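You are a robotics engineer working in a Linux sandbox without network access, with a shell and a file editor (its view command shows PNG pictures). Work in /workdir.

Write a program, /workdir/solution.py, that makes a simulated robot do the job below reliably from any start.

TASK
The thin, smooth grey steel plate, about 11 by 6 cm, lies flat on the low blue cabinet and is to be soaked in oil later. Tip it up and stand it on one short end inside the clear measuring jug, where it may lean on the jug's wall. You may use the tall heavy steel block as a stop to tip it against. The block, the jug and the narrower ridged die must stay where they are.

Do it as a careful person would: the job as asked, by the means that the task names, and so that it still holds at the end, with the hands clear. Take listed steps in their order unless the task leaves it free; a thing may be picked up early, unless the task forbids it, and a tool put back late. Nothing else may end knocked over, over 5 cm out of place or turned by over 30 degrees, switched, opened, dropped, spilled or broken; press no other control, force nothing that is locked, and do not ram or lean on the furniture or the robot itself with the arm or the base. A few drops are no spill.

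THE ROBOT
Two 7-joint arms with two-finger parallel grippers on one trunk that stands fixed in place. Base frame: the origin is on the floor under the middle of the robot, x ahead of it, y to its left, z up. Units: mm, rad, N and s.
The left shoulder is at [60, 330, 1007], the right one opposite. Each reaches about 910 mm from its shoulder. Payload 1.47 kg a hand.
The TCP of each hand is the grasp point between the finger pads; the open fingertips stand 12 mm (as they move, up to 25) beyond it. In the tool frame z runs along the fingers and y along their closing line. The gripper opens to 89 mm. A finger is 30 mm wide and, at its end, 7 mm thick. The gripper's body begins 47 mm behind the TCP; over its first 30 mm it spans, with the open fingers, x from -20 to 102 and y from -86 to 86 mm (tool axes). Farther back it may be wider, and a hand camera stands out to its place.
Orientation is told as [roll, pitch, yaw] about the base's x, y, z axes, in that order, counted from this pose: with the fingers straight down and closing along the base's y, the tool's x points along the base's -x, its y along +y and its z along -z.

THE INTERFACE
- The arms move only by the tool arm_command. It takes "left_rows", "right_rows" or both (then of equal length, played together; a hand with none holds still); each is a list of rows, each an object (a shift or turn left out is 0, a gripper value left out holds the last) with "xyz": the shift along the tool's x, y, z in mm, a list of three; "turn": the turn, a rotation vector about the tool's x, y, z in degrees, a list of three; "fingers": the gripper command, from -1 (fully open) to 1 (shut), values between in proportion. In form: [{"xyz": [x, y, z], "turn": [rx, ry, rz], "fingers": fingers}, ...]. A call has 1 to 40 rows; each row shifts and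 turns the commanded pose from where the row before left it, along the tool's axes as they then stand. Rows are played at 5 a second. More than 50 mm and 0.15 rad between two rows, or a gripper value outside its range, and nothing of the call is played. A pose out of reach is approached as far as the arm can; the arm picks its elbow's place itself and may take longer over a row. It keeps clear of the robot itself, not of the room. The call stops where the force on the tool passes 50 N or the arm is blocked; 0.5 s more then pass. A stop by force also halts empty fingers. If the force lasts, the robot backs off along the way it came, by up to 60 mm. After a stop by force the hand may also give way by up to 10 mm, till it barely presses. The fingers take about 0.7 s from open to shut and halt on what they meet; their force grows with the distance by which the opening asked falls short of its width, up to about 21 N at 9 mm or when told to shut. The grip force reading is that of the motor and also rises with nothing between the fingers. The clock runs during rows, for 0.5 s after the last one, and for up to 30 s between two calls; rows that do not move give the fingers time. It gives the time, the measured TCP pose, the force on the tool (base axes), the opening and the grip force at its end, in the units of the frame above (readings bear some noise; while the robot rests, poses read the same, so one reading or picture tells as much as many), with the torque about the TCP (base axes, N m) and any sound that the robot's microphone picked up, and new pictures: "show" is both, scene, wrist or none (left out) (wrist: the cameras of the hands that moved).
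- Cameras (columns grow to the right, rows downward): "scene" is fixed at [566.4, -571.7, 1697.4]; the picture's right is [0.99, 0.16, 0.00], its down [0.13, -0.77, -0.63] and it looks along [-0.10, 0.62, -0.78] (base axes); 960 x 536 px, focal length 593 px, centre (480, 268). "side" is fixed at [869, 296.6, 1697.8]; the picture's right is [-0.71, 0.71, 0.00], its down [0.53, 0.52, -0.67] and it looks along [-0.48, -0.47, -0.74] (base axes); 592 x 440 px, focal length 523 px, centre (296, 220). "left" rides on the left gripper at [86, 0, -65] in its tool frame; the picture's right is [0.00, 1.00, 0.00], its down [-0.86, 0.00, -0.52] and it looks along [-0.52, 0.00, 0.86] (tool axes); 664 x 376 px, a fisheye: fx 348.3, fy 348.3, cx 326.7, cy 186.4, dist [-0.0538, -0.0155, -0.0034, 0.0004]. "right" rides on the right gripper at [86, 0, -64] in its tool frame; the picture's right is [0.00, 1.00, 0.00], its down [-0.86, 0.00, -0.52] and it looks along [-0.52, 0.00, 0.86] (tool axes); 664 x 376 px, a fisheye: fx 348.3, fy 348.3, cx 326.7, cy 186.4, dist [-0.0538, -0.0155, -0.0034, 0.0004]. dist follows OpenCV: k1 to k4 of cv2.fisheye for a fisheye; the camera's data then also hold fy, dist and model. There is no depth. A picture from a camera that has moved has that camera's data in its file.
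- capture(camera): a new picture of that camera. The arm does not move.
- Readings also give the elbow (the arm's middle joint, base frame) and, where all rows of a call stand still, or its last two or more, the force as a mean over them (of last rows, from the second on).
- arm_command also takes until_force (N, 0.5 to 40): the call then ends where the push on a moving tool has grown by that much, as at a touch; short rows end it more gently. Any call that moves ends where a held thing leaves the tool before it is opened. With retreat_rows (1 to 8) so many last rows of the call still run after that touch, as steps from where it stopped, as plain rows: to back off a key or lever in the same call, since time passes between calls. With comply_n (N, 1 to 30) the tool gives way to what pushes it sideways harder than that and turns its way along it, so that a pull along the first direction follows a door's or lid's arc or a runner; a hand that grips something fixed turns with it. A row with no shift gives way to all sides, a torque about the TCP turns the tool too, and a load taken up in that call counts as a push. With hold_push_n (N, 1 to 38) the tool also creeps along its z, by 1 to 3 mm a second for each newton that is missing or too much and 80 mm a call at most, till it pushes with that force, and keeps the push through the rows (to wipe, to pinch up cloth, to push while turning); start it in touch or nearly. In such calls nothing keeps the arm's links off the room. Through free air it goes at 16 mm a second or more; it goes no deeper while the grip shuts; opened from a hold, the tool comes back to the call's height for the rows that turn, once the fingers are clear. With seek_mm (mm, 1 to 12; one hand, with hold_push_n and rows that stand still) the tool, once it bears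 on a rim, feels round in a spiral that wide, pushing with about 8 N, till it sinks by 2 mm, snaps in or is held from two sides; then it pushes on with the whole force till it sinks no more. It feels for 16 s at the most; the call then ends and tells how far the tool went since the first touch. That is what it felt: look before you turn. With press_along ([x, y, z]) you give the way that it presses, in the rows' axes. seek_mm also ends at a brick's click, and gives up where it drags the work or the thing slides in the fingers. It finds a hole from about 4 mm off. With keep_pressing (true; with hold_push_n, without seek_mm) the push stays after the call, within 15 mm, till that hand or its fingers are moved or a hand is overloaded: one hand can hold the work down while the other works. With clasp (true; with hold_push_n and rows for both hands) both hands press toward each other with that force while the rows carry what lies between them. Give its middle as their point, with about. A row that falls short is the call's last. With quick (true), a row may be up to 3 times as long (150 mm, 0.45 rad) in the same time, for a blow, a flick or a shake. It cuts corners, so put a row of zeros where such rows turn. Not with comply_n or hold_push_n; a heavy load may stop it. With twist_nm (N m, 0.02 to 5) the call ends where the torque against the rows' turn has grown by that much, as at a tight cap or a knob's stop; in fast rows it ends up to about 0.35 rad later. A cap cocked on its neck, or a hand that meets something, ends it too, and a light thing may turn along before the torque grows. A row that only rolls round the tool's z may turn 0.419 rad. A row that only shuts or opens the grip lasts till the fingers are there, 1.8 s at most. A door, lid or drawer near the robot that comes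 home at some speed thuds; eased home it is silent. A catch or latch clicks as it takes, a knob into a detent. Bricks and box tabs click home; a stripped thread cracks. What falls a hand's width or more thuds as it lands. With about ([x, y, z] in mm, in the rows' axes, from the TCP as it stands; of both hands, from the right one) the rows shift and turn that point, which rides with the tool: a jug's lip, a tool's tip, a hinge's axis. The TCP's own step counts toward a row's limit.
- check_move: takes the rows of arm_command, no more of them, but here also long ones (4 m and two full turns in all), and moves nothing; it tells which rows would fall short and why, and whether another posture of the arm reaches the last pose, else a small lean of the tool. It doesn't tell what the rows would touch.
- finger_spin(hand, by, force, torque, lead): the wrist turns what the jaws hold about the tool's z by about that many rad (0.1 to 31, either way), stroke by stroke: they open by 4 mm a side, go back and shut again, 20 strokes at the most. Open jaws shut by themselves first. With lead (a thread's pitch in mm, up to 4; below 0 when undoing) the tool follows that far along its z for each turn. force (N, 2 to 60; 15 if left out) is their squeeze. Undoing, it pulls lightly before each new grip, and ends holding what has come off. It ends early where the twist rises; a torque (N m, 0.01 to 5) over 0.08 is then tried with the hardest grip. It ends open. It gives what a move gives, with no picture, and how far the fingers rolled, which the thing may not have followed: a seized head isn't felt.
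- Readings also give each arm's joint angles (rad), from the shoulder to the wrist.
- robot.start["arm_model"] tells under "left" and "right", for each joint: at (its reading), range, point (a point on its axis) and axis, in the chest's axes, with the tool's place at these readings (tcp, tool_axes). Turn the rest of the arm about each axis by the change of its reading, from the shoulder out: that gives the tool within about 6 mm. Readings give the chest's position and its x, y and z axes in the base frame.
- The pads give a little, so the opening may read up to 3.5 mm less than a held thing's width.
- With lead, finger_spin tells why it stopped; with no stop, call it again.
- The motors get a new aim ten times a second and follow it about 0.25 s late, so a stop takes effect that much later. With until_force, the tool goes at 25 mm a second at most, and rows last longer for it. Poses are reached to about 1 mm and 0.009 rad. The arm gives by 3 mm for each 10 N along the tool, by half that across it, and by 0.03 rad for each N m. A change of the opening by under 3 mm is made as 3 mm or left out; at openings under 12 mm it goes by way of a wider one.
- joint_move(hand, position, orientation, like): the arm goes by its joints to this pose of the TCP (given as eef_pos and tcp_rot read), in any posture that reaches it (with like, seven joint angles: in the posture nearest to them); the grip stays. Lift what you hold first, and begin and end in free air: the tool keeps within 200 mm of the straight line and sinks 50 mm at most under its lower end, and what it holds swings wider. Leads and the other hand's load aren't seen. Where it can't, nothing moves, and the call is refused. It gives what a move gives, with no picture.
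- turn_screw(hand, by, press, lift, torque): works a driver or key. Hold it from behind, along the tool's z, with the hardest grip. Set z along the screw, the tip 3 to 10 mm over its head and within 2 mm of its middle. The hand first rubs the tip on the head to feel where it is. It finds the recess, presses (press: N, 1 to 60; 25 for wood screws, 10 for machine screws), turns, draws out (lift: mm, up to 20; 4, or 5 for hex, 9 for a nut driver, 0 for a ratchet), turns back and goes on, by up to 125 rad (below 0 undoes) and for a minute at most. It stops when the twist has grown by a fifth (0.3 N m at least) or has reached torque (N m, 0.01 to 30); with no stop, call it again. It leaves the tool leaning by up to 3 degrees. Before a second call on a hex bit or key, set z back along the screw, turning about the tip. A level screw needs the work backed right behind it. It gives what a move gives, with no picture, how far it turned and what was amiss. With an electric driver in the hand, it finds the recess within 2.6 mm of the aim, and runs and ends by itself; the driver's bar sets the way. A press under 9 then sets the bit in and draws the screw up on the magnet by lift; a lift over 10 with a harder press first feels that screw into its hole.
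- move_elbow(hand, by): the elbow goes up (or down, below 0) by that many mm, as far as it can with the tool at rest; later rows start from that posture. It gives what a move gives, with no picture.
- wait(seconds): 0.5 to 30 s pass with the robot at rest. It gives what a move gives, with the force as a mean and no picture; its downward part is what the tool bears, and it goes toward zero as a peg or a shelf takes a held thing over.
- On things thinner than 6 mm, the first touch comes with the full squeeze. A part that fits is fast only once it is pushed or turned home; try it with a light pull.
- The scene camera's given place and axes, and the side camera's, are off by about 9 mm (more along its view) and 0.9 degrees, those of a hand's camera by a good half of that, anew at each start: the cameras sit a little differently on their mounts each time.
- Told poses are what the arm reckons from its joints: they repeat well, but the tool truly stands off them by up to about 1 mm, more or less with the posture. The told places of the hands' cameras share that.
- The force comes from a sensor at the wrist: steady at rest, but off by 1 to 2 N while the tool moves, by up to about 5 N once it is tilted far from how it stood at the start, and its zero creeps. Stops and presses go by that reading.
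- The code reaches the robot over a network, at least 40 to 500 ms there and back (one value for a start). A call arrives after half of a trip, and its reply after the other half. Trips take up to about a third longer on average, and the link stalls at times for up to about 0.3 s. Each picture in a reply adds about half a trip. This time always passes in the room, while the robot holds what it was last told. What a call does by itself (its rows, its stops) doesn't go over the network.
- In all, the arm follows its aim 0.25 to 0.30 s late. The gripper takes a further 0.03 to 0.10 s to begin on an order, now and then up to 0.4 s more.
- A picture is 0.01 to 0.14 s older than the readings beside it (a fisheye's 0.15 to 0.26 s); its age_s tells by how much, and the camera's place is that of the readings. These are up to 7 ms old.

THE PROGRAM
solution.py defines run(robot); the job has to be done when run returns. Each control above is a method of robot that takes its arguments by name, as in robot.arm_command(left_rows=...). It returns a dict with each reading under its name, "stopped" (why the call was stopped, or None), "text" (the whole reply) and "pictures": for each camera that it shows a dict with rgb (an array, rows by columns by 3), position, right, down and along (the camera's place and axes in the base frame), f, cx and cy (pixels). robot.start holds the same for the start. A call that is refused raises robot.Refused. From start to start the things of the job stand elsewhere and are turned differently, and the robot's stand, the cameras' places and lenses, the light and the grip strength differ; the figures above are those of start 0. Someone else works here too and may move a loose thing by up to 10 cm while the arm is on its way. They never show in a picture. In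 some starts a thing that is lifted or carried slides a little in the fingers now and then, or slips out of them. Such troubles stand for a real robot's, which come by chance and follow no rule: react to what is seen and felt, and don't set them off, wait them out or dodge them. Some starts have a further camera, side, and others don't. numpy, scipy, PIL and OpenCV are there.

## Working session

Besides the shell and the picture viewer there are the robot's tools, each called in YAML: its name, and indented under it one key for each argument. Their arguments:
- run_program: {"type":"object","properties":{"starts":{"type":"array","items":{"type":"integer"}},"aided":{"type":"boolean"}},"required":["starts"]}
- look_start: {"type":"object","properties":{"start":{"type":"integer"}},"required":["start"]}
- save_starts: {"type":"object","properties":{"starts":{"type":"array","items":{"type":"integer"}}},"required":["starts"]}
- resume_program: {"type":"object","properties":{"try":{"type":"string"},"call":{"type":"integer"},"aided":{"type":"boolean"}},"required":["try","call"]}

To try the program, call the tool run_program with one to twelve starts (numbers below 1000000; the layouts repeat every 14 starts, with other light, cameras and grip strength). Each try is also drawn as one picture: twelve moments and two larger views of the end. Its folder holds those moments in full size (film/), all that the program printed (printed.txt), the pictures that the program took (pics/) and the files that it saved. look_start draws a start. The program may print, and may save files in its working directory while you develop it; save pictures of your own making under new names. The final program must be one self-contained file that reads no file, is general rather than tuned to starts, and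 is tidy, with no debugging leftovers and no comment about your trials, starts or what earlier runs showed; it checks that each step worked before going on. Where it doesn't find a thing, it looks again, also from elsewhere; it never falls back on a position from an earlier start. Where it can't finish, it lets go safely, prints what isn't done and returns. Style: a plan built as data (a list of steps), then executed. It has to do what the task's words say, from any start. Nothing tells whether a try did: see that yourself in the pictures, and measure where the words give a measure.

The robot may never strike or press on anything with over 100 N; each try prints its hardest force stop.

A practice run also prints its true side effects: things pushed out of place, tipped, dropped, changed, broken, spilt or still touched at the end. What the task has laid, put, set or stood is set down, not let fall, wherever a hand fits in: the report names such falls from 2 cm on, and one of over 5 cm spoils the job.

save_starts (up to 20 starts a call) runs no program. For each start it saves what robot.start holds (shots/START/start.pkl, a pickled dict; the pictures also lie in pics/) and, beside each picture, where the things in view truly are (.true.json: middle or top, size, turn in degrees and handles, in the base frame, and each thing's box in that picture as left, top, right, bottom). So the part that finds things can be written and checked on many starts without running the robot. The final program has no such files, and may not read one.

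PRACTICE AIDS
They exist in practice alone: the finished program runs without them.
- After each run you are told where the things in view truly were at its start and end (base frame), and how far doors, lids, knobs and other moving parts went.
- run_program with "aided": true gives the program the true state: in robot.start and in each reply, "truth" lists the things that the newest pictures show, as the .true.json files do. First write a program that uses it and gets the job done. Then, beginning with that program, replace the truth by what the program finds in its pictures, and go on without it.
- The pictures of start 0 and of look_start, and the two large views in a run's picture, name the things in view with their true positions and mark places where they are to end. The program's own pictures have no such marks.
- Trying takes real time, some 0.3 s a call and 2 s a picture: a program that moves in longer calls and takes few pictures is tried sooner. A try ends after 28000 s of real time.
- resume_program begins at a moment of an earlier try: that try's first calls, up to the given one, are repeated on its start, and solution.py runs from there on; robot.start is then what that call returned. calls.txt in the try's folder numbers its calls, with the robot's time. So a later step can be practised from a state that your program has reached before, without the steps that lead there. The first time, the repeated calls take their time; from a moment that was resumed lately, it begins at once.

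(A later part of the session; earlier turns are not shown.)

View /workdir/dev/m_a.png

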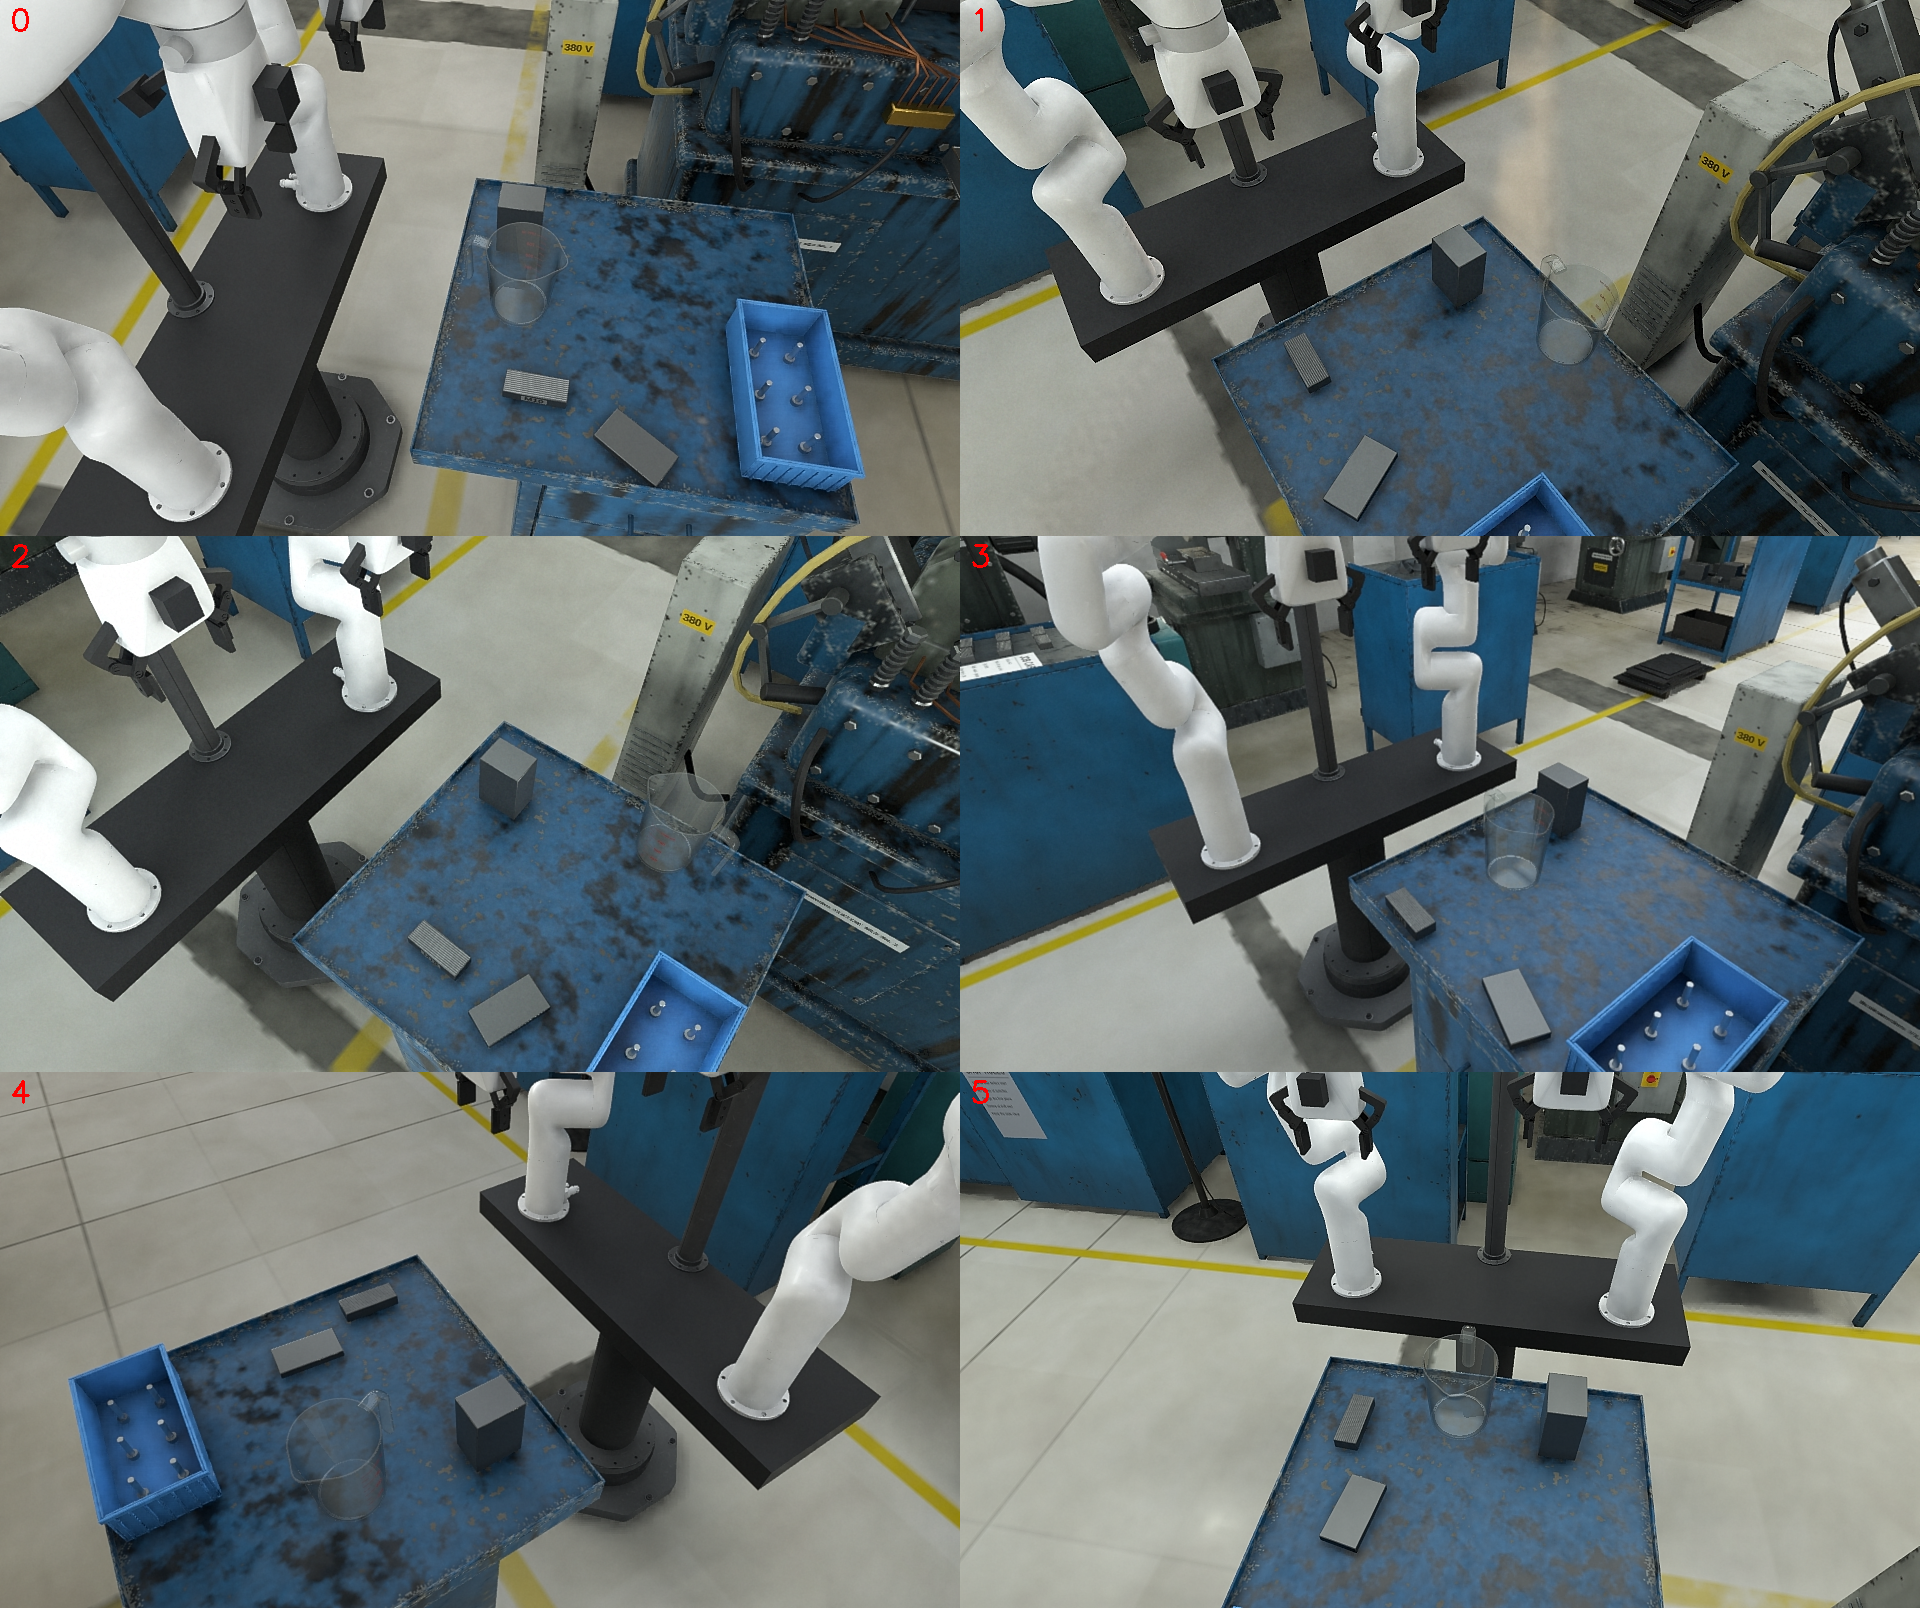

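View /workdir/dev/m_b.png

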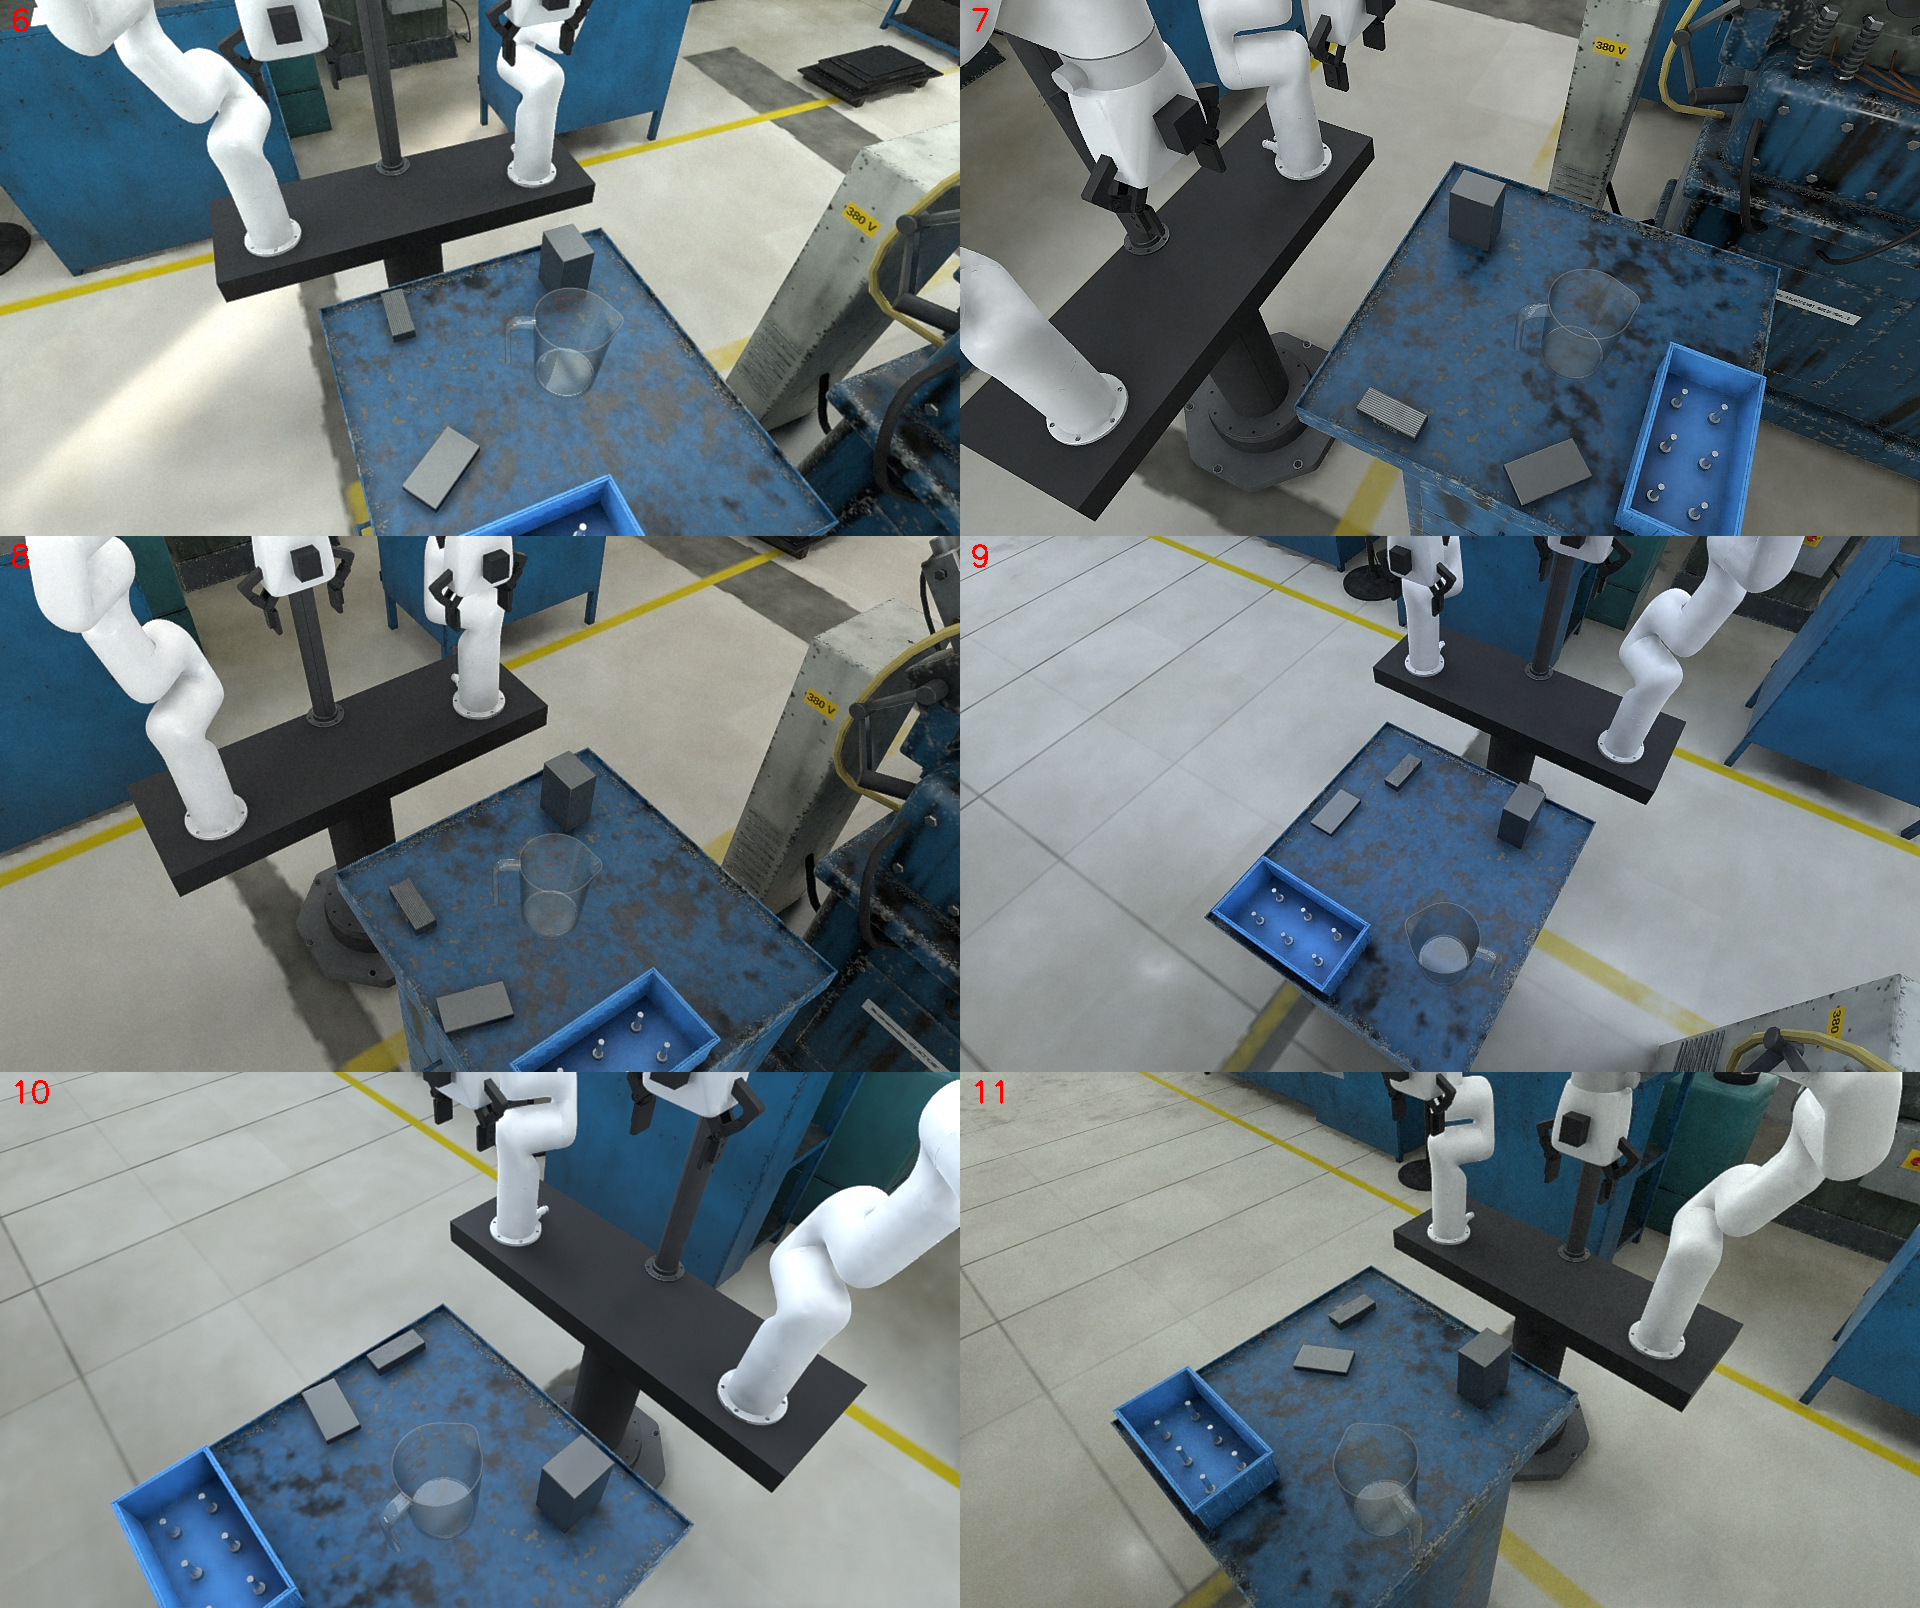

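```bash
cd /workdir; cat > dev/lib0.py <<'EOF'
import numpy as np, cv2, pickle, json
from scipy.spatial.transform import Rotation as Rot
R0 = np.diag([-1.0, 1.0, -1.0])
def rot_of(rpy): return Rot.from_euler('xyz', rpy).as_matrix() @ R0
def rpy_of(R): return Rot.from_matrix(R @ R0.T).as_euler('xyz')
def Rz(a): return Rot.from_euler('z', a, degrees=True).as_matrix()
def Ry(a): return Rot.from_euler('y', a, degrees=True).as_matrix()
def Rx(a): return Rot.from_euler('x', a, degrees=True).as_matrix()
def tool(heading, lean, spin=0):
    """tool z leans toward heading; spin 0 = camera on the upper side"""
    return Rz(heading) @ Ry(-lean) @ np.diag([1.0, -1.0, -1.0]) @ Rz(spin)
class Bot:
    def __init__(s, robot):
        s.r = robot; s.last = robot.start; s.log = []
    def pose(s, h):
        return np.array(s.last[h + '_eef_pos'], float), rot_of(s.last[h + '_tcp_rot'])
    def rows(s, h, way, step=40, turn=7.5, fingers=None):
        p, R = s.pose(h); rows = []
        for q, Q in way:
            q = np.array(q, float)
            rv = Rot.from_matrix(R.T @ Q).as_rotvec()
            n = max(1, int(np.ceil(max(np.linalg.norm(q - p) / step, np.degrees(np.linalg.norm(rv)) / turn))))
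            d = (q - p) / n
            for k in range(n):
                row = {'xyz': (R.T @ d).tolist(), 'turn': np.degrees(rv / n).tolist()}
                if fingers is not None: row['fingers'] = fingers
                rows.append(row); R = R @ Rot.from_rotvec(rv / n).as_matrix()
            p = q
        return rows
    def note(s, h, r, tag=''):
        s.last = r; s.log.append((tag, r))
        print(tag, 't', r['time'], 'pos', r[h + '_eef_pos'], 'rot', r[h + '_tcp_rot'], 'F', r[h + '_wrist_force'], 'M', r[h + '_moment'], 'open', r[h + '_opening'], r[h + '_grip_force'], 'q', r[h + '_joint angles'], 'stop', r['stopped'])
        return r
    def go(s, h, way, tag='', step=40, turn=7.5, fingers=None, **kw):
        rows = s.rows(h, way, step, turn, fingers)
        while rows:
            part, rows = rows[:40], rows[40:]
            k = dict(kw)
            if rows: k.pop('show', None)
            r = s.note(h, s.r.arm_command(**{h + '_rows': part}, **k), tag)
            if r['stopped']: break
        return r
    def grip(s, h, f, tag='grip', **kw):
        return s.note(h, s.r.arm_command(**{h + '_rows': [{'fingers': f}]}, **kw), tag)
    def jm(s, h, p, R, tag='jm', **kw):
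        return s.note(h, s.r.joint_move(hand=h, position=list(map(float, p)), orientation=rpy_of(R).tolist(), **kw), tag)
    def truth(s, name, r=None):
        t = (r or s.last).get('truth')
        if t is None: return None
        if isinstance(t, dict): t = t.get('things', t)
        for o in t:
            if o['name'] == name: return o
    def save(s): pickle.dump(s.log, open('log.pkl', 'wb'))
EOF
cat > dev/e1.py <<'EOF'
def run(robot):
    b = Bot(robot); h = 'right'
    print(robot.start['truth'])
    pl = b.truth('steel plate'); c = np.array(pl['centre']); yaw = (pl['yaw'] + 90) % 180 - 90
    # gripper shape: look at the right hand with the left camera
    b.jm('right', [520, -130, 1120], tool(0, 0), 'jm right')
    print(b.last['text'])
    def look_from(pos, at, up):
        al = np.array(at, float) - pos; al /= np.linalg.norm(al)
        rt = np.cross(al, up); rt /= np.linalg.norm(rt); dn = np.cross(al, rt)
        C = np.array([[0, 1, 0], [-0.856, 0, -0.517], [-0.517, 0, 0.856]])
        R = np.array([rt, dn, al]).T @ C
        return np.array(pos) - R @ [86, 0, -65], R
    p, R = look_from(np.array([520, 150, 1220.]), [520, -130, 1220], [0, 0, 1])
    try:
        b.jm('left', p, R, 'jm left')
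    except robot.Refused as e: print('refused', e)
    r = robot.capture(camera='left'); print(r.keys(), r['text']); b.log.append(('side_open', r))
    b.go('right', [([520, -130, 1120], tool(90, 0))], 'turn'); r = robot.capture(camera='left'); b.log.append(('front_open', r))
    b.grip('right', 0.68); r = robot.capture(camera='left'); b.log.append(('front_14', r))
    b.grip('right', -0.35); r = robot.capture(camera='left'); b.log.append(('front_60', r))
    b.grip('right', -1)
    b.jm('left', [400, 300, 1250], tool(0, 10), 'jm left')
    R = tool(yaw, 45); tipc = c.copy(); tipc[2] = 843
    tcp = tipc - R @ [-15, 0, 21]
    b.go(h, [(tcp - R[:, 2] * 100, R)], 'pre', show='wrist')
    for d in ([150, 0, 0], [250, 0, 0], [300, 0, 0]):
        r = robot.check_move(right_rows=[{'xyz': (R.T @ d).tolist()}]); print(r['text'], r.keys())
    b.go(h, [(tcp, R)], 'down', step=15, show='both')
    b.grip(h, 1, show='wrist'); print(b.last['text'])
    b.go(h, [(tcp + [0, 0, 30], R)], 'lift', step=8, show='both'); print(b.truth('steel plate'))
    b.note(h, robot.wait(seconds=1), 'wait')
    b.go(h, [(tcp + [-30, 20, 60], R)], 'lift', step=15)
    b.go(h, [(tcp + [-40, 40, 70], tool(yaw + 20, 45, 80))], 'spin', show='both'); print(b.truth('steel plate'))
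    b.go(h, [(tcp + [-60, 80, 60], tool(yaw + 50, 45, 180))], 'spin', show='both'); print(b.truth('steel plate'))
    p, R = b.pose(h)
    b.go(h, [(p - [0, 0, 50], R)], 'set', step=4, until_force=4, show='both'); print(b.truth('steel plate'))
    b.grip(h, -1, show='both'); print(b.truth('steel plate'))
    p, R = b.pose(h)
    b.go(h, [(p - R[:, 2] * 100, R)], 'back', step=20, show='both'); print(b.truth('steel plate'))
    b.save()
EOF
cat dev/lib0.py dev/e1.py > solution.py
```

```text
(no output)
```

run_program:
  starts: [9]
  aided: true

```text
start 9: the program ran to its end; ended at 45 s after 25 calls; force stops 0; side effects: none; picture: runs/002_start9/film.png
truly, at the start (base frame, mm): steel plate middle [701.0, -152.0, 847.0], turned 180.0 degrees; oil jug middle [849.0, 246.0, 912.0], turned 101.0 degrees; rolling die middle [526.0, -85.0, 851.0], turned -3.0 degrees
truly, at the end (base frame, mm): steel plate middle [649.0, -55.0, 895.0], turned 50.0 degrees; oil jug middle [849.0, 246.0, 912.0], turned 101.0 degrees; rolling die middle [526.0, -85.0, 851.0], turned -3.0 degrees; M10 screw blank middle [927.0, -115.0, 868.0], turned 0.0 degrees; steel block middle [520.0, 220.0, 900.0], turned 0.0 degrees; M10 screw blank middle [927.0, -40.0, 868.0], turned 0.0 degrees; roller cabinet dies drawer middle [802.0, -32.0, 690.0], slid to 0.0 (shut 0.0, open 360.0); M10 screw blank middle [927.0, 35.0, 868.0], turned 0.0 degrees; parts bin middle [955.0, -40.0, 877.0], turned 0.0 degrees; M10 screw blank middle [983.0, -115.0, 868.0], turned 0.0 degrees; M10 screw blank middle [983.0, -40.0, 868.0], turned 0.0 degrees; M10 screw blank middle [983.0, 35.0, 868.0], turned 0.0 degrees
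truly, parts that move: roller cabinet dies drawer slides from 0 (shut) to 360 (open) mm: 0 at the start, 0 to 0 on the way, 0 at the end; roller cabinet keys drawer slides from 0 (shut) to 360 (open) mm: 0 at the start, 0 to 0 on the way, 0 at the end
.0, 1.0]]
lift t 27.0 pos [696.7, -152.1, 898.0] rot [0.0, 0.785, 3.134] F [-0.8, -0.2, -7.3] M [0.05, -0.04, 0.03] open 59.9 27.7 q [0.565, 0.452, -0.394, 1.941, -1.115, 0.033, 1.386] stop None
{'name': 'steel plate', 'centre': [701.0, -152.0, 877.0], 'size': [110.0, 60.0, 14.0], 'yaw': 179.0, 'tilt': 1, 'foot_top_z': [869.0, 885.0]}
wait t 28.9 pos [696.9, -151.9, 898.1] rot [0.002, 0.785, 3.136] F [-0.6, -0.2, -7.5] M [0.05, -0.04, 0.03] open 59.9 26.9 q [0.565, 0.454, -0.394, 1.941, -1.115, 0.033, 1.384] stop None
lift t 30.6 pos [666.5, -132.7, 928.0] rot [0.0, 0.786, -3.138] F [-0.6, -0.1, -7.3] M [0.04, -0.02, 0.02] open 59.9 27.5 q [0.606, 0.318, -0.361, 2.032, -1.1, 0.115, 1.358] stop None
spin t 33.7 pos [657.3, -112.4, 939.0] rot [-0.782, 0.128, 2.042] F [-0.7, 0.1, -7.0] M [-0.1, -0.01, -0.05] open 59.9 27.6 q [0.295, 0.276, 0.007, 2.169, -0.314, -0.099, 1.672] stop None
{'name': 'steel plate', 'centre': [664.0, -98.0, 925.0], 'size': [110.0, 60.0, 14.0], 'yaw': 149.0, 'tilt': 54, 'foot_top_z': [878.0, 973.0]}
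spin t 37.6 pos [635.7, -71.0, 929.0] rot [0.012, -0.782, 0.862] F [-0.9, 0.9, -7.6] M [-0.18, 0.04, -0.15] open 59.9 28.0 q [-0.433, 0.421, 0.904, 2.091, 0.613, 0.112, 1.997] stop None
{'name': 'steel plate', 'centre': [650.0, -55.0, 921.0], 'size': [110.0, 60.0, 14.0], 'yaw': 27.0, 'tilt': 89, 'foot_top_z': [865.0, 976.0]}
set t 40.3 pos [635.7, -71.1, 903.6] rot [0.009, -0.787, 0.866] F [-1.1, 0.9, -5.6] M [-0.21, -0.02, -0.16] open 59.9 28.1 q [-0.431, 0.496, 0.916, 2.101, 0.621, 0.038, 1.941] stop stopped in row 9 (right hand): the force on the tool changed by as much as was asked; the commanded pose now lies on the row's line, as far along as the tool got
{'name': 'steel plate', 'centre': [650.0, -55.0, 895.0], 'size': [110.0, 60.0, 14.0], 'yaw': 30.0, 'tilt': 89, 'foot_top_z': [840.0, 951.0]}
grip t 42.4 pos [636.0, -70.8, 903.5] rot [0.009, -0.787, 0.866] F [-1.1, 1.1, -0.3] M [-0.09, -0.06, -0.18] open 88.8 0.1 q [-0.428, 0.496, 0.913, 2.1, 0.621, 0.04, 1.943] stop None
{'name': 'steel plate', 'centre': [649.0, -55.0, 895.0], 'size': [110.0, 60.0, 14.0], 'yaw': 50.0, 'tilt': 90, 'foot_top_z': [840.0, 950.0]}
back t 44.3 pos [591.1, -125.5, 973.4] rot [0.009, -0.787, 0.864] F [-1.1, 1.1, -0.3] M [-0.11, -0.05, -0.18] open 88.8 0.1 q [-1.026, 0.126, 1.377, 2.238, 0.969, 0.33, 1.733] stop None
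{'name': 'steel plate', 'centre': [649.0, -55.0, 895.0], 'size': [110.0, 60.0, 14.0], 'yaw': 50.0, 'tilt': 90, 'foot_top_z': [840.0, 950.0]}
```

```bash
cd /workdir; ls runs/002_start9 runs/002_start9/pics; head -c 5500 runs/002_start9/printed.txt; cat runs/002_start9/calls.txt | cut -c1-150
```

```text
runs/002_start9:
calls.txt
film
film.png
log.pkl
pics
printed.txt
solution.py

runs/002_start9/pics:
000_left.json
000_left.png
000_right.json
000_right.png
000_scene.json
000_scene.png
000_side.json
000_side.png
003_left.json
003_left.png
006_left.json
006_left.png
008_left.json
008_left.png
010_left.json
010_left.png
014_right.json
014_right.png
019_right.json
019_right.png
019_scene.json
019_scene.png
020_right.json
020_right.png
021_right.json
021_right.png
021_scene.json
021_scene.png
024_right.json
024_right.png
024_scene.json
024_scene.png
025_right.json
025_right.png
025_scene.json
025_scene.png
026_right.json
026_right.png
026_scene.json
026_scene.png
027_right.json
027_right.png
027_scene.json
027_scene.png
028_right.json
028_right.png
028_scene.json
028_scene.png
[{'name': 'steel plate', 'centre': [701.0, -152.0, 847.0], 'size': [110.0, 60.0, 14.0], 'yaw': 180.0, 'tilt': 0, 'foot_top_z': [840.0, 854.0]}, {'name': 'oil jug', 'centre': [849.0, 246.0, 912.0], 'size': [173.0, 120.0, 145.0], 'yaw': 101.0, 'tilt': 0, 'foot_top_z': [840.0, 985.0], 'handles': [[834.0, 325.0, 920.0]]}, {'name': 'rolling die', 'centre': [526.0, -85.0, 851.0], 'size': [100.0, 40.0, 22.0], 'yaw': -3.0, 'tilt': 0, 'foot_top_z': [840.0, 862.0]}]
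jm right t 4.1 pos [520.1, -130.0, 1120.0] rot [0.003, 0.002, 3.14] F [0.1, 0.2, 0.0] M [-0.03, 0.01, 0.01] open 88.8 0.1 q [0.707, 0.108, -0.321, 1.478, 0.03, 1.56, 0.389] stop None
time: 4.1
left_eef_pos: [288.9, 138.1, 1292.5]
left_tcp_rot: [-0.003, 0.0, 0.0]
left_wrist_force: [-0.3, -0.2, 0.0]
left_moment: [0.03, -0.06, -0.01]
left_opening: 88.8
left_grip_force: 0.0
left_joint angles: [0.756, -0.304, -0.04, 1.356, -0.01, 2.086, -2.429]
left_elbow: [33.9, 357.0, 1302.2]
right_eef_pos: [520.1, -130.0, 1120.0]
right_tcp_rot: [0.003, 0.002, 3.14]
right_wrist_force: [0.1, 0.2, 0.0]
right_moment: [-0.03, 0.01, 0.01]
right_opening: 88.8
right_grip_force: 0.1
right_joint angles: [0.707, 0.108, -0.321, 1.478, 0.03, 1.56, 0.389]
right_elbow: [132.0, -290.1, 1292.9]
chest position: [0.0, -0.2, 1007.0]
chest axes: [[1.0, 0.0, 0.0], [0.0, 1.0, 0.0], [0.0, 0.0, 1.0]]
refused it found no way there; nothing moved
dict_keys(['stopped', 'text', 'taken', 'truth', 'pictures']) taken
turn t 8.0 pos [520.0, -129.7, 1120.0] rot [-0.002, 0.0, -1.569] F [0.1, 0.1, -0.5] M [-0.02, 0.02, 0.0] open 88.8 0.1 q [0.611, 0.106, -0.218, 1.477, 0.024, 1.562, -1.18] stop None
grip t 9.9 pos [520.2, -130.1, 1120.0] rot [-0.002, 0.0, -1.571] F [0.1, 0.1, -0.5] M [-0.01, 0.02, 0.0] open 13.7 0.1 q [0.611, 0.106, -0.218, 1.477, 0.024, 1.562, -1.178] stop None
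grip t 11.5 pos [520.2, -130.1, 1120.0] rot [-0.002, 0.0, -1.571] F [0.1, 0.1, -0.6] M [-0.01, 0.02, 0.0] open 59.6 0.1 q [0.611, 0.106, -0.218, 1.477, 0.024, 1.562, -1.178] stop None
grip t 13.1 pos [520.2, -130.1, 1120.0] rot [-0.002, 0.0, -1.571] F [0.2, 0.1, -0.6] M [-0.02, 0.04, 0.0] open 88.4 0.1 q [0.611, 0.106, -0.218, 1.477, 0.024, 1.562, -1.178] stop None
jm left t 16.5 pos [400.1, 299.9, 1250.0] rot [0.003, 0.173, -3.138] F [-0.2, -0.7, 0.3] M [0.11, -0.04, 0.02] open 88.8 0.0 q [-0.789, -0.539, 0.501, 1.653, 0.316, 1.792, -0.227] stop None
pre t 20.2 pos [625.8, -150.9, 938.9] rot [0.002, 0.787, -3.137] F [-0.8, -0.4, -0.2] M [0.07, -0.06, 0.05] open 88.4 0.0 q [0.665, 0.171, -0.426, 2.178, -1.237, 0.126, 1.456] stop None
every row is in reach dict_keys(['stopped', 'text', 'every row is in reach', 'truth', 'pictures'])
every row is in reach dict_keys(['stopped', 'text', 'every row is in reach', 'truth', 'pictures'])
right hand would fall short: row 1 (row 1: the arm is stretched; short by 13.0 mm and 0.0 rad; no clear posture reaches the last pose from here) dict_keys(['stopped', 'text', 'right hand would fall short', 'truth', 'pictures'])
down t 23.4 pos [696.5, -152.1, 867.5] rot [-0.007, 0.78, 3.14] F [-0.8, -0.1, -0.3] M [0.04, -0.06, 0.02] open 88.4 0.1 q [0.648, 0.546, -0.517, 1.911, -1.22, -0.059, 1.541] stop None
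grip t 25.4 pos [696.3, -152.1, 867.9] rot [-0.007, 0.78, 3.14] F [0.6, -0.5, -0.2] M [0.16, -0.18, 0.0] open 59.9 28.1 q [0.649, 0.545, -0.517, 1.913, -1.22, -0.058, 1.541] stop None
time: 25.4
left_eef_pos: [400.0, 300.0, 1250.1]
left_tcp_rot: [0.003, 0.173, -3.14]
left_wrist_force: [-0.2, -0.4, 0.3]
left_mean force: [-0.17, -0.46, 0.34]
left_moment: [0.08, -0.04, 0.02]
left_opening: 88.8
left_grip_force: 0.1
left_joint angles: [-0.787, -0.539, 0.501, 1.653, 0.314, 1.792, -0.229]
left_elbow: [-0.1, 234.0, 1281.9]
right_eef_pos: [696.3, -152.1, 867.9]
right_tcp_rot: [-0.007, 0.78, 3.14]
right_wrist_force: [0.6, -0.5, -0.2]
right_mean force: [-0.9, -0.1, 0.27]
right_moment: [0.16, -0.18, 0.0]
right_opening: 59.9
right_grip_force: 28.1
right_joint angles: [0.649, 0.545, -0.517, 1.913, -1.22, -0.058, 1.541]
right_elbow: [227.8, -234.9, 1234.2]
right joints allow a turn about the tool's z of: [3.84, -4.712]
chest position: [0.0, -0.2, 1007.0]
chest axes: [[1.0, 0.0, 0.0], [0.0, 1.0, 0.0], [0.0, 0.0, 1.0]]
lift t 27.0 pos [696.7, -152.1, 898.0] rot [0.0, 0.785, 3.134] F [-0.8, -0.2, -7.3] M [0.05, -0.04, 0.03] open 59.9 27.7 q [0.565, 0.452, -0.394, 1.941, -1.115, 0.033, 1.386] stop None
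{'name': 'steel plate', 'centre': [701.0, -152.0, 877.0], 'size': [110.0, 60.0, 14.0], 'yaw': 179.0, 'tilt': 1, 'foot_top_z': [869.0, 885.0]}
wait t 28.9 pos [696.9, -151.9, 898.1] rot [0.002, 0.785, 3.136] F [-0.6, -0.2, -7.5] M [0.05, -0.04, 0.03] open 59.9 26.9 q [0.565, 0.454, -0.394, 1.941, -1.115, 0.033, 1.384] stop None
lift t 30.6 pos [666.5, -132.7, 928.0] rot [0.0, 0.786, -3.138] F [-0.6, -0.1, -7.3] M [0.04, -0.02, 0.02] open 59.9 27.5 q [0.606, 0.318, -0.361, 2.032, -1.1, 0.115, 1.358] stop None
spin t 33.7 pos [657.3, -112.4, 939.0] rot [-0.782, 0.128, 2.042] F [-0.7, 0.1, -7.0] M [-0.1, -0.01, -0.05] open 59.9 27.6 q [0.295, 0.276, 0.007, 2.169, -0.314, -0.099, 1.672] stop None
{'name': 'steel plate', 'centre': [664.0, -98.0, 925.0], 'size': [110.0, 60.0, 14.0], 'yaw': 149.0, 'tilt': 54, 'foot_top_z': [878.0, 973.0]}
spin t 37.6 pos [635.7, -71.0, 929.0] rot [0.012, -0.782, 0.862] F [-0.9, 0.9, -7.6] M [-0.18, 0.04, -0.15] open 59.9 28.0 q [-0.433, 0.421, 0.904, 2.091, 0.613, 0.112, 1.997] stop None
{'name': 'steel plate', 'centre': [650.0, -55.0, 921.0], 'size': [110.0, 60.0, 14.0], 'yaw': 27.0, 'tilt'1 4.1 s joint_move
2 4.5 s capture
3 8.0 s arm_command
4 8.2 s capture
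5 9.9 s arm_command
6 10.1 s capture
7 11.5 s arm_command
8 11.7 s capture
9 13.1 s arm_command
10 16.5 s joint_move
11 20.2 s arm_command
12 20.4 s check_move
13 20.8 s check_move
14 21.1 s check_move
15 23.4 s arm_command
16 25.4 s arm_command
17 27.0 s arm_command
18 28.9 s wait
19 30.6 s arm_command
20 33.7 s arm_command
21 37.6 s arm_command
22 40.3 s arm_command
23 42.4 s arm_command
24 44.3 s arm_command
```

View /workdir/runs/002_start9/film.png

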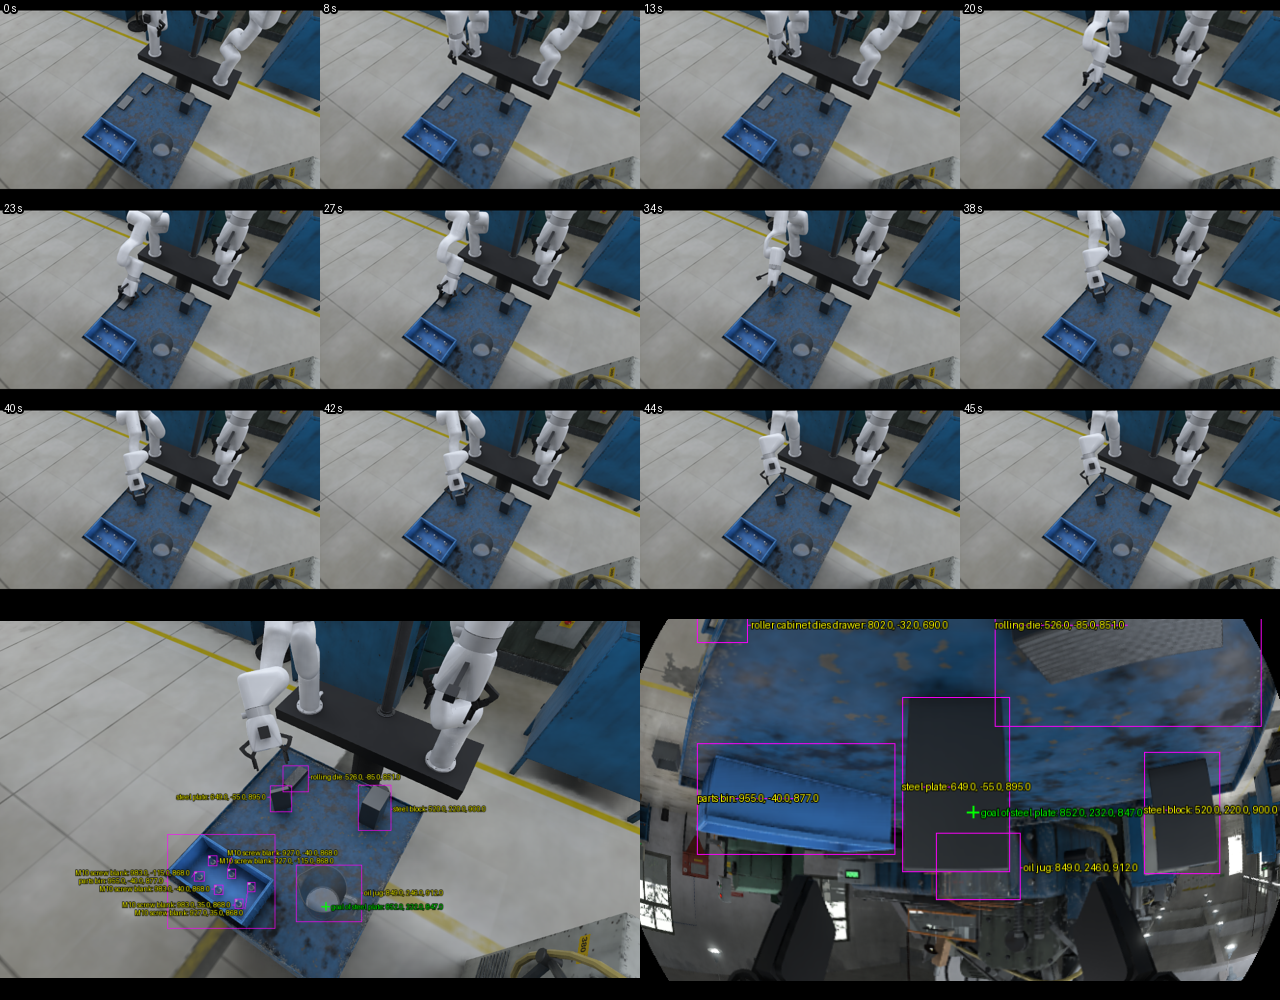

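```bash
cd /workdir; ls runs/002_start9/film; python3 -c "
import cv2,numpy as np
d='runs/002_start9/pics/'
n=['014_right','019_right','020_right','024_right','025_right','026_right']
ims=[cv2.imread(d+k+'.png') for k in n]
cv2.imwrite('dev/v.png',np.vstack([np.hstack(ims[k:k+2]) for k in (0,2,4)]))
"
```

```text
00_0s.png
01_8s.png
02_13s.png
03_20s.png
04_23s.png
05_27s.png
06_34s.png
07_38s.png
08_40s.png
09_42s.png
10_44s.png
11_45s.png
```

View /workdir/dev/v.png

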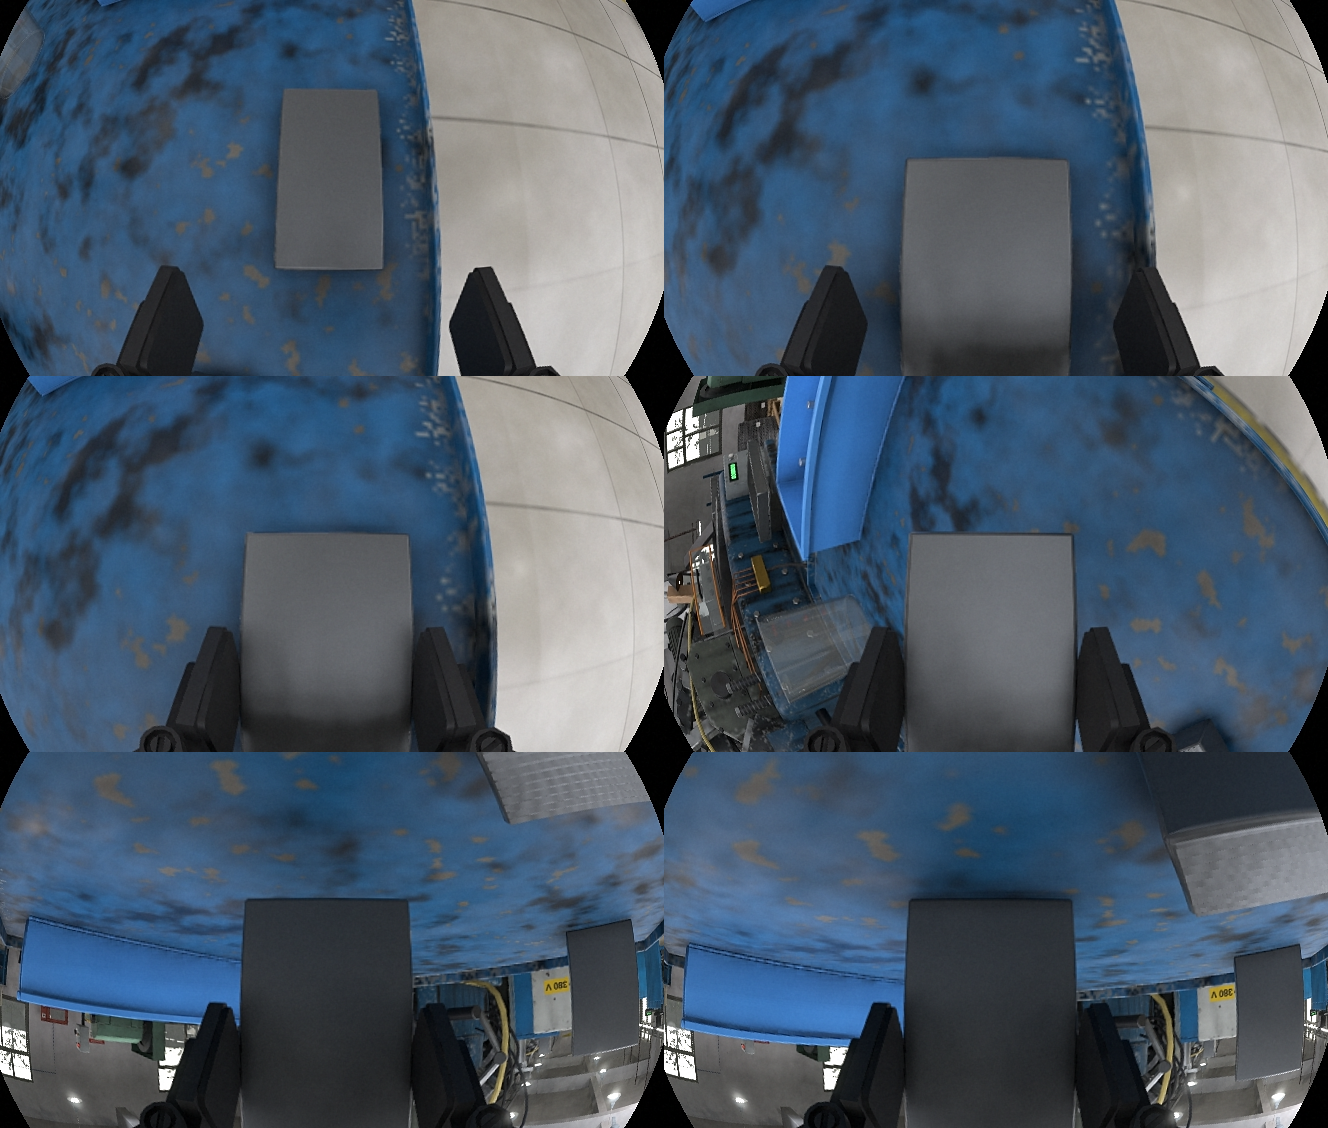

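```bash
cd /workdir; cat > dev/e2.py <<'EOF'
def run(robot):
    b = Bot(robot); h = 'right'
    pl = b.truth('steel plate'); c = np.array(pl['centre']); yaw = (pl['yaw'] + 90) % 180 - 90
    jug = b.truth('oil jug'); jy = np.radians(jug['yaw']); J = np.array(jug['centre']) - 14 * np.array([np.cos(jy), np.sin(jy), 0]); J[2] = 847
    b.jm('right', [520, -160, 1060], tool(0, 0), 'jm right')
    def look_from(pos, at, up):
        al = np.array(at, float) - pos; al /= np.linalg.norm(al)
        rt = np.cross(al, up); rt /= np.linalg.norm(rt); dn = np.cross(al, rt)
        C = np.array([[0, 1, 0], [-0.856, 0, -0.517], [-0.517, 0, 0.856]])
        R = np.array([rt, dn, al]).T @ C
        return np.array(pos) - R @ [86, 0, -65], R
    p, R = look_from(np.array([520, 190, 1180.]), [520, -160, 1180], [0, 0, -1])
    b.go('left', [([450, 200, 1300], tool(-120, 30, 180)), (p, R)], 'left look')
    b.log.append(('side_open', robot.capture(camera='left')))
    b.go('right', [([520, -160, 1060], tool(90, 0))], 'turn'); b.log.append(('front_open', robot.capture(camera='left')))
    b.grip('right', 0.68); b.log.append(('front_14', robot.capture(camera='left')))
    b.grip('right', -0.35); b.log.append(('front_60', robot.capture(camera='left')))
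    b.grip('right', -1)
    b.go('left', [([450, 250, 1300], tool(-120, 30, 180))], 'left back')
    b.jm('left', [450, 300, 1250], tool(0, 10), 'jm left')
    R = tool(yaw, 45); tipc = c.copy(); tipc[2] = 843
    tcp = tipc - R @ [-15, 0, 21]
    b.go(h, [(tcp - R[:, 2] * 100, R)], 'pre')
    b.go(h, [(tcp, R)], 'down', step=15)
    b.grip(h, 1)
    b.go(h, [(tcp + [0, 0, 30], R), (tcp + [-30, 20, 60], R), (tcp + [-40, 40, 70], tool(yaw + 20, 45, 80)), (tcp + [-60, 80, 60], tool(yaw + 50, 45, 180))], 'spin', step=15)
    p, R = b.pose(h)
    b.go(h, [(p - [0, 0, 50], R)], 'set', step=4, until_force=4)
    b.grip(h, -1)
    p, R = b.pose(h)
    b.go(h, [(p - R[:, 2] * 100, R), ([400, -330, 1150], R)], 'back', step=30, show='scene'); pl = b.truth('steel plate'); print(pl)
    h = 'left'
    b.go(h, [(J + [-150, 0, 300], tool(-7, 35))], 'look jug', show='wrist')
    b.go(h, [(J + [-60, 0, 250], tool(-7, 35))], 'look jug', show='wrist')
    top = np.array(pl['centre']) + [0, 0, 55]
    R = tool(pl['yaw'] - 90, 25); tcp = top - [0, 0, 10] - R @ [0, 0, 14]
    b.go(h, [(tcp + [0, 0, 150] - R[:, 2] * 40, R)], 'pre', show='wrist')
    b.go(h, [(tcp + [0, 0, 60], R)], 'pre', show='wrist', fingers=-0.1)
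    b.go(h, [(tcp, R)], 'down', step=15, show='wrist')
    b.grip(h, 1, show='wrist')
    p, R = b.pose(h); foot = R.T @ (top - [0, 0, 110] - p)
    b.go(h, [(tcp + [0, 0, 20], R)], 'lift', step=8, show='both'); print(b.truth('steel plate'))
    def at(f, lean, hd=-7):
        Q = tool(hd, lean); return (np.array(f) - Q @ foot, Q)
    b.go(h, [at([700, 80, 880], 25, -25), at([720, 110, 1005], 30, -20), at(J + [0, 0, 160], 35)], 'carry', step=20, show='both'); print(b.truth('steel plate'))
    b.go(h, [at(J + [0, 0, 100], 31), at(J + [0, 0, 20], 25)], 'in', step=10, show='both'); print(b.truth('steel plate'))
    b.go(h, [at(J + [0, 0, -15], 25)], 'set', step=3, until_force=4, show='both'); print(b.truth('steel plate'))
    b.note(h, robot.wait(seconds=1), 'wait')
    b.grip(h, 0.3, show='both'); print(b.truth('steel plate'))
    p, R = b.pose(h)
    b.go(h, [(p - R[:, 2] * 60, R), (p - R[:, 2] * 100 + [-30, 0, 40], tool(-7, 35))], 'back', step=15, show='both'); print(b.truth('steel plate'))
    b.save()
EOF
sed -i "s/, 'q', r\[h + '_joint angles'\], 'stop', r\['stopped'\])/, 'q', r[h + '_joint angles'], (r['stopped'] or '')[:90])/" dev/lib0.py
cat dev/lib0.py dev/e2.py > solution.py
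```

```text
(no output)
```

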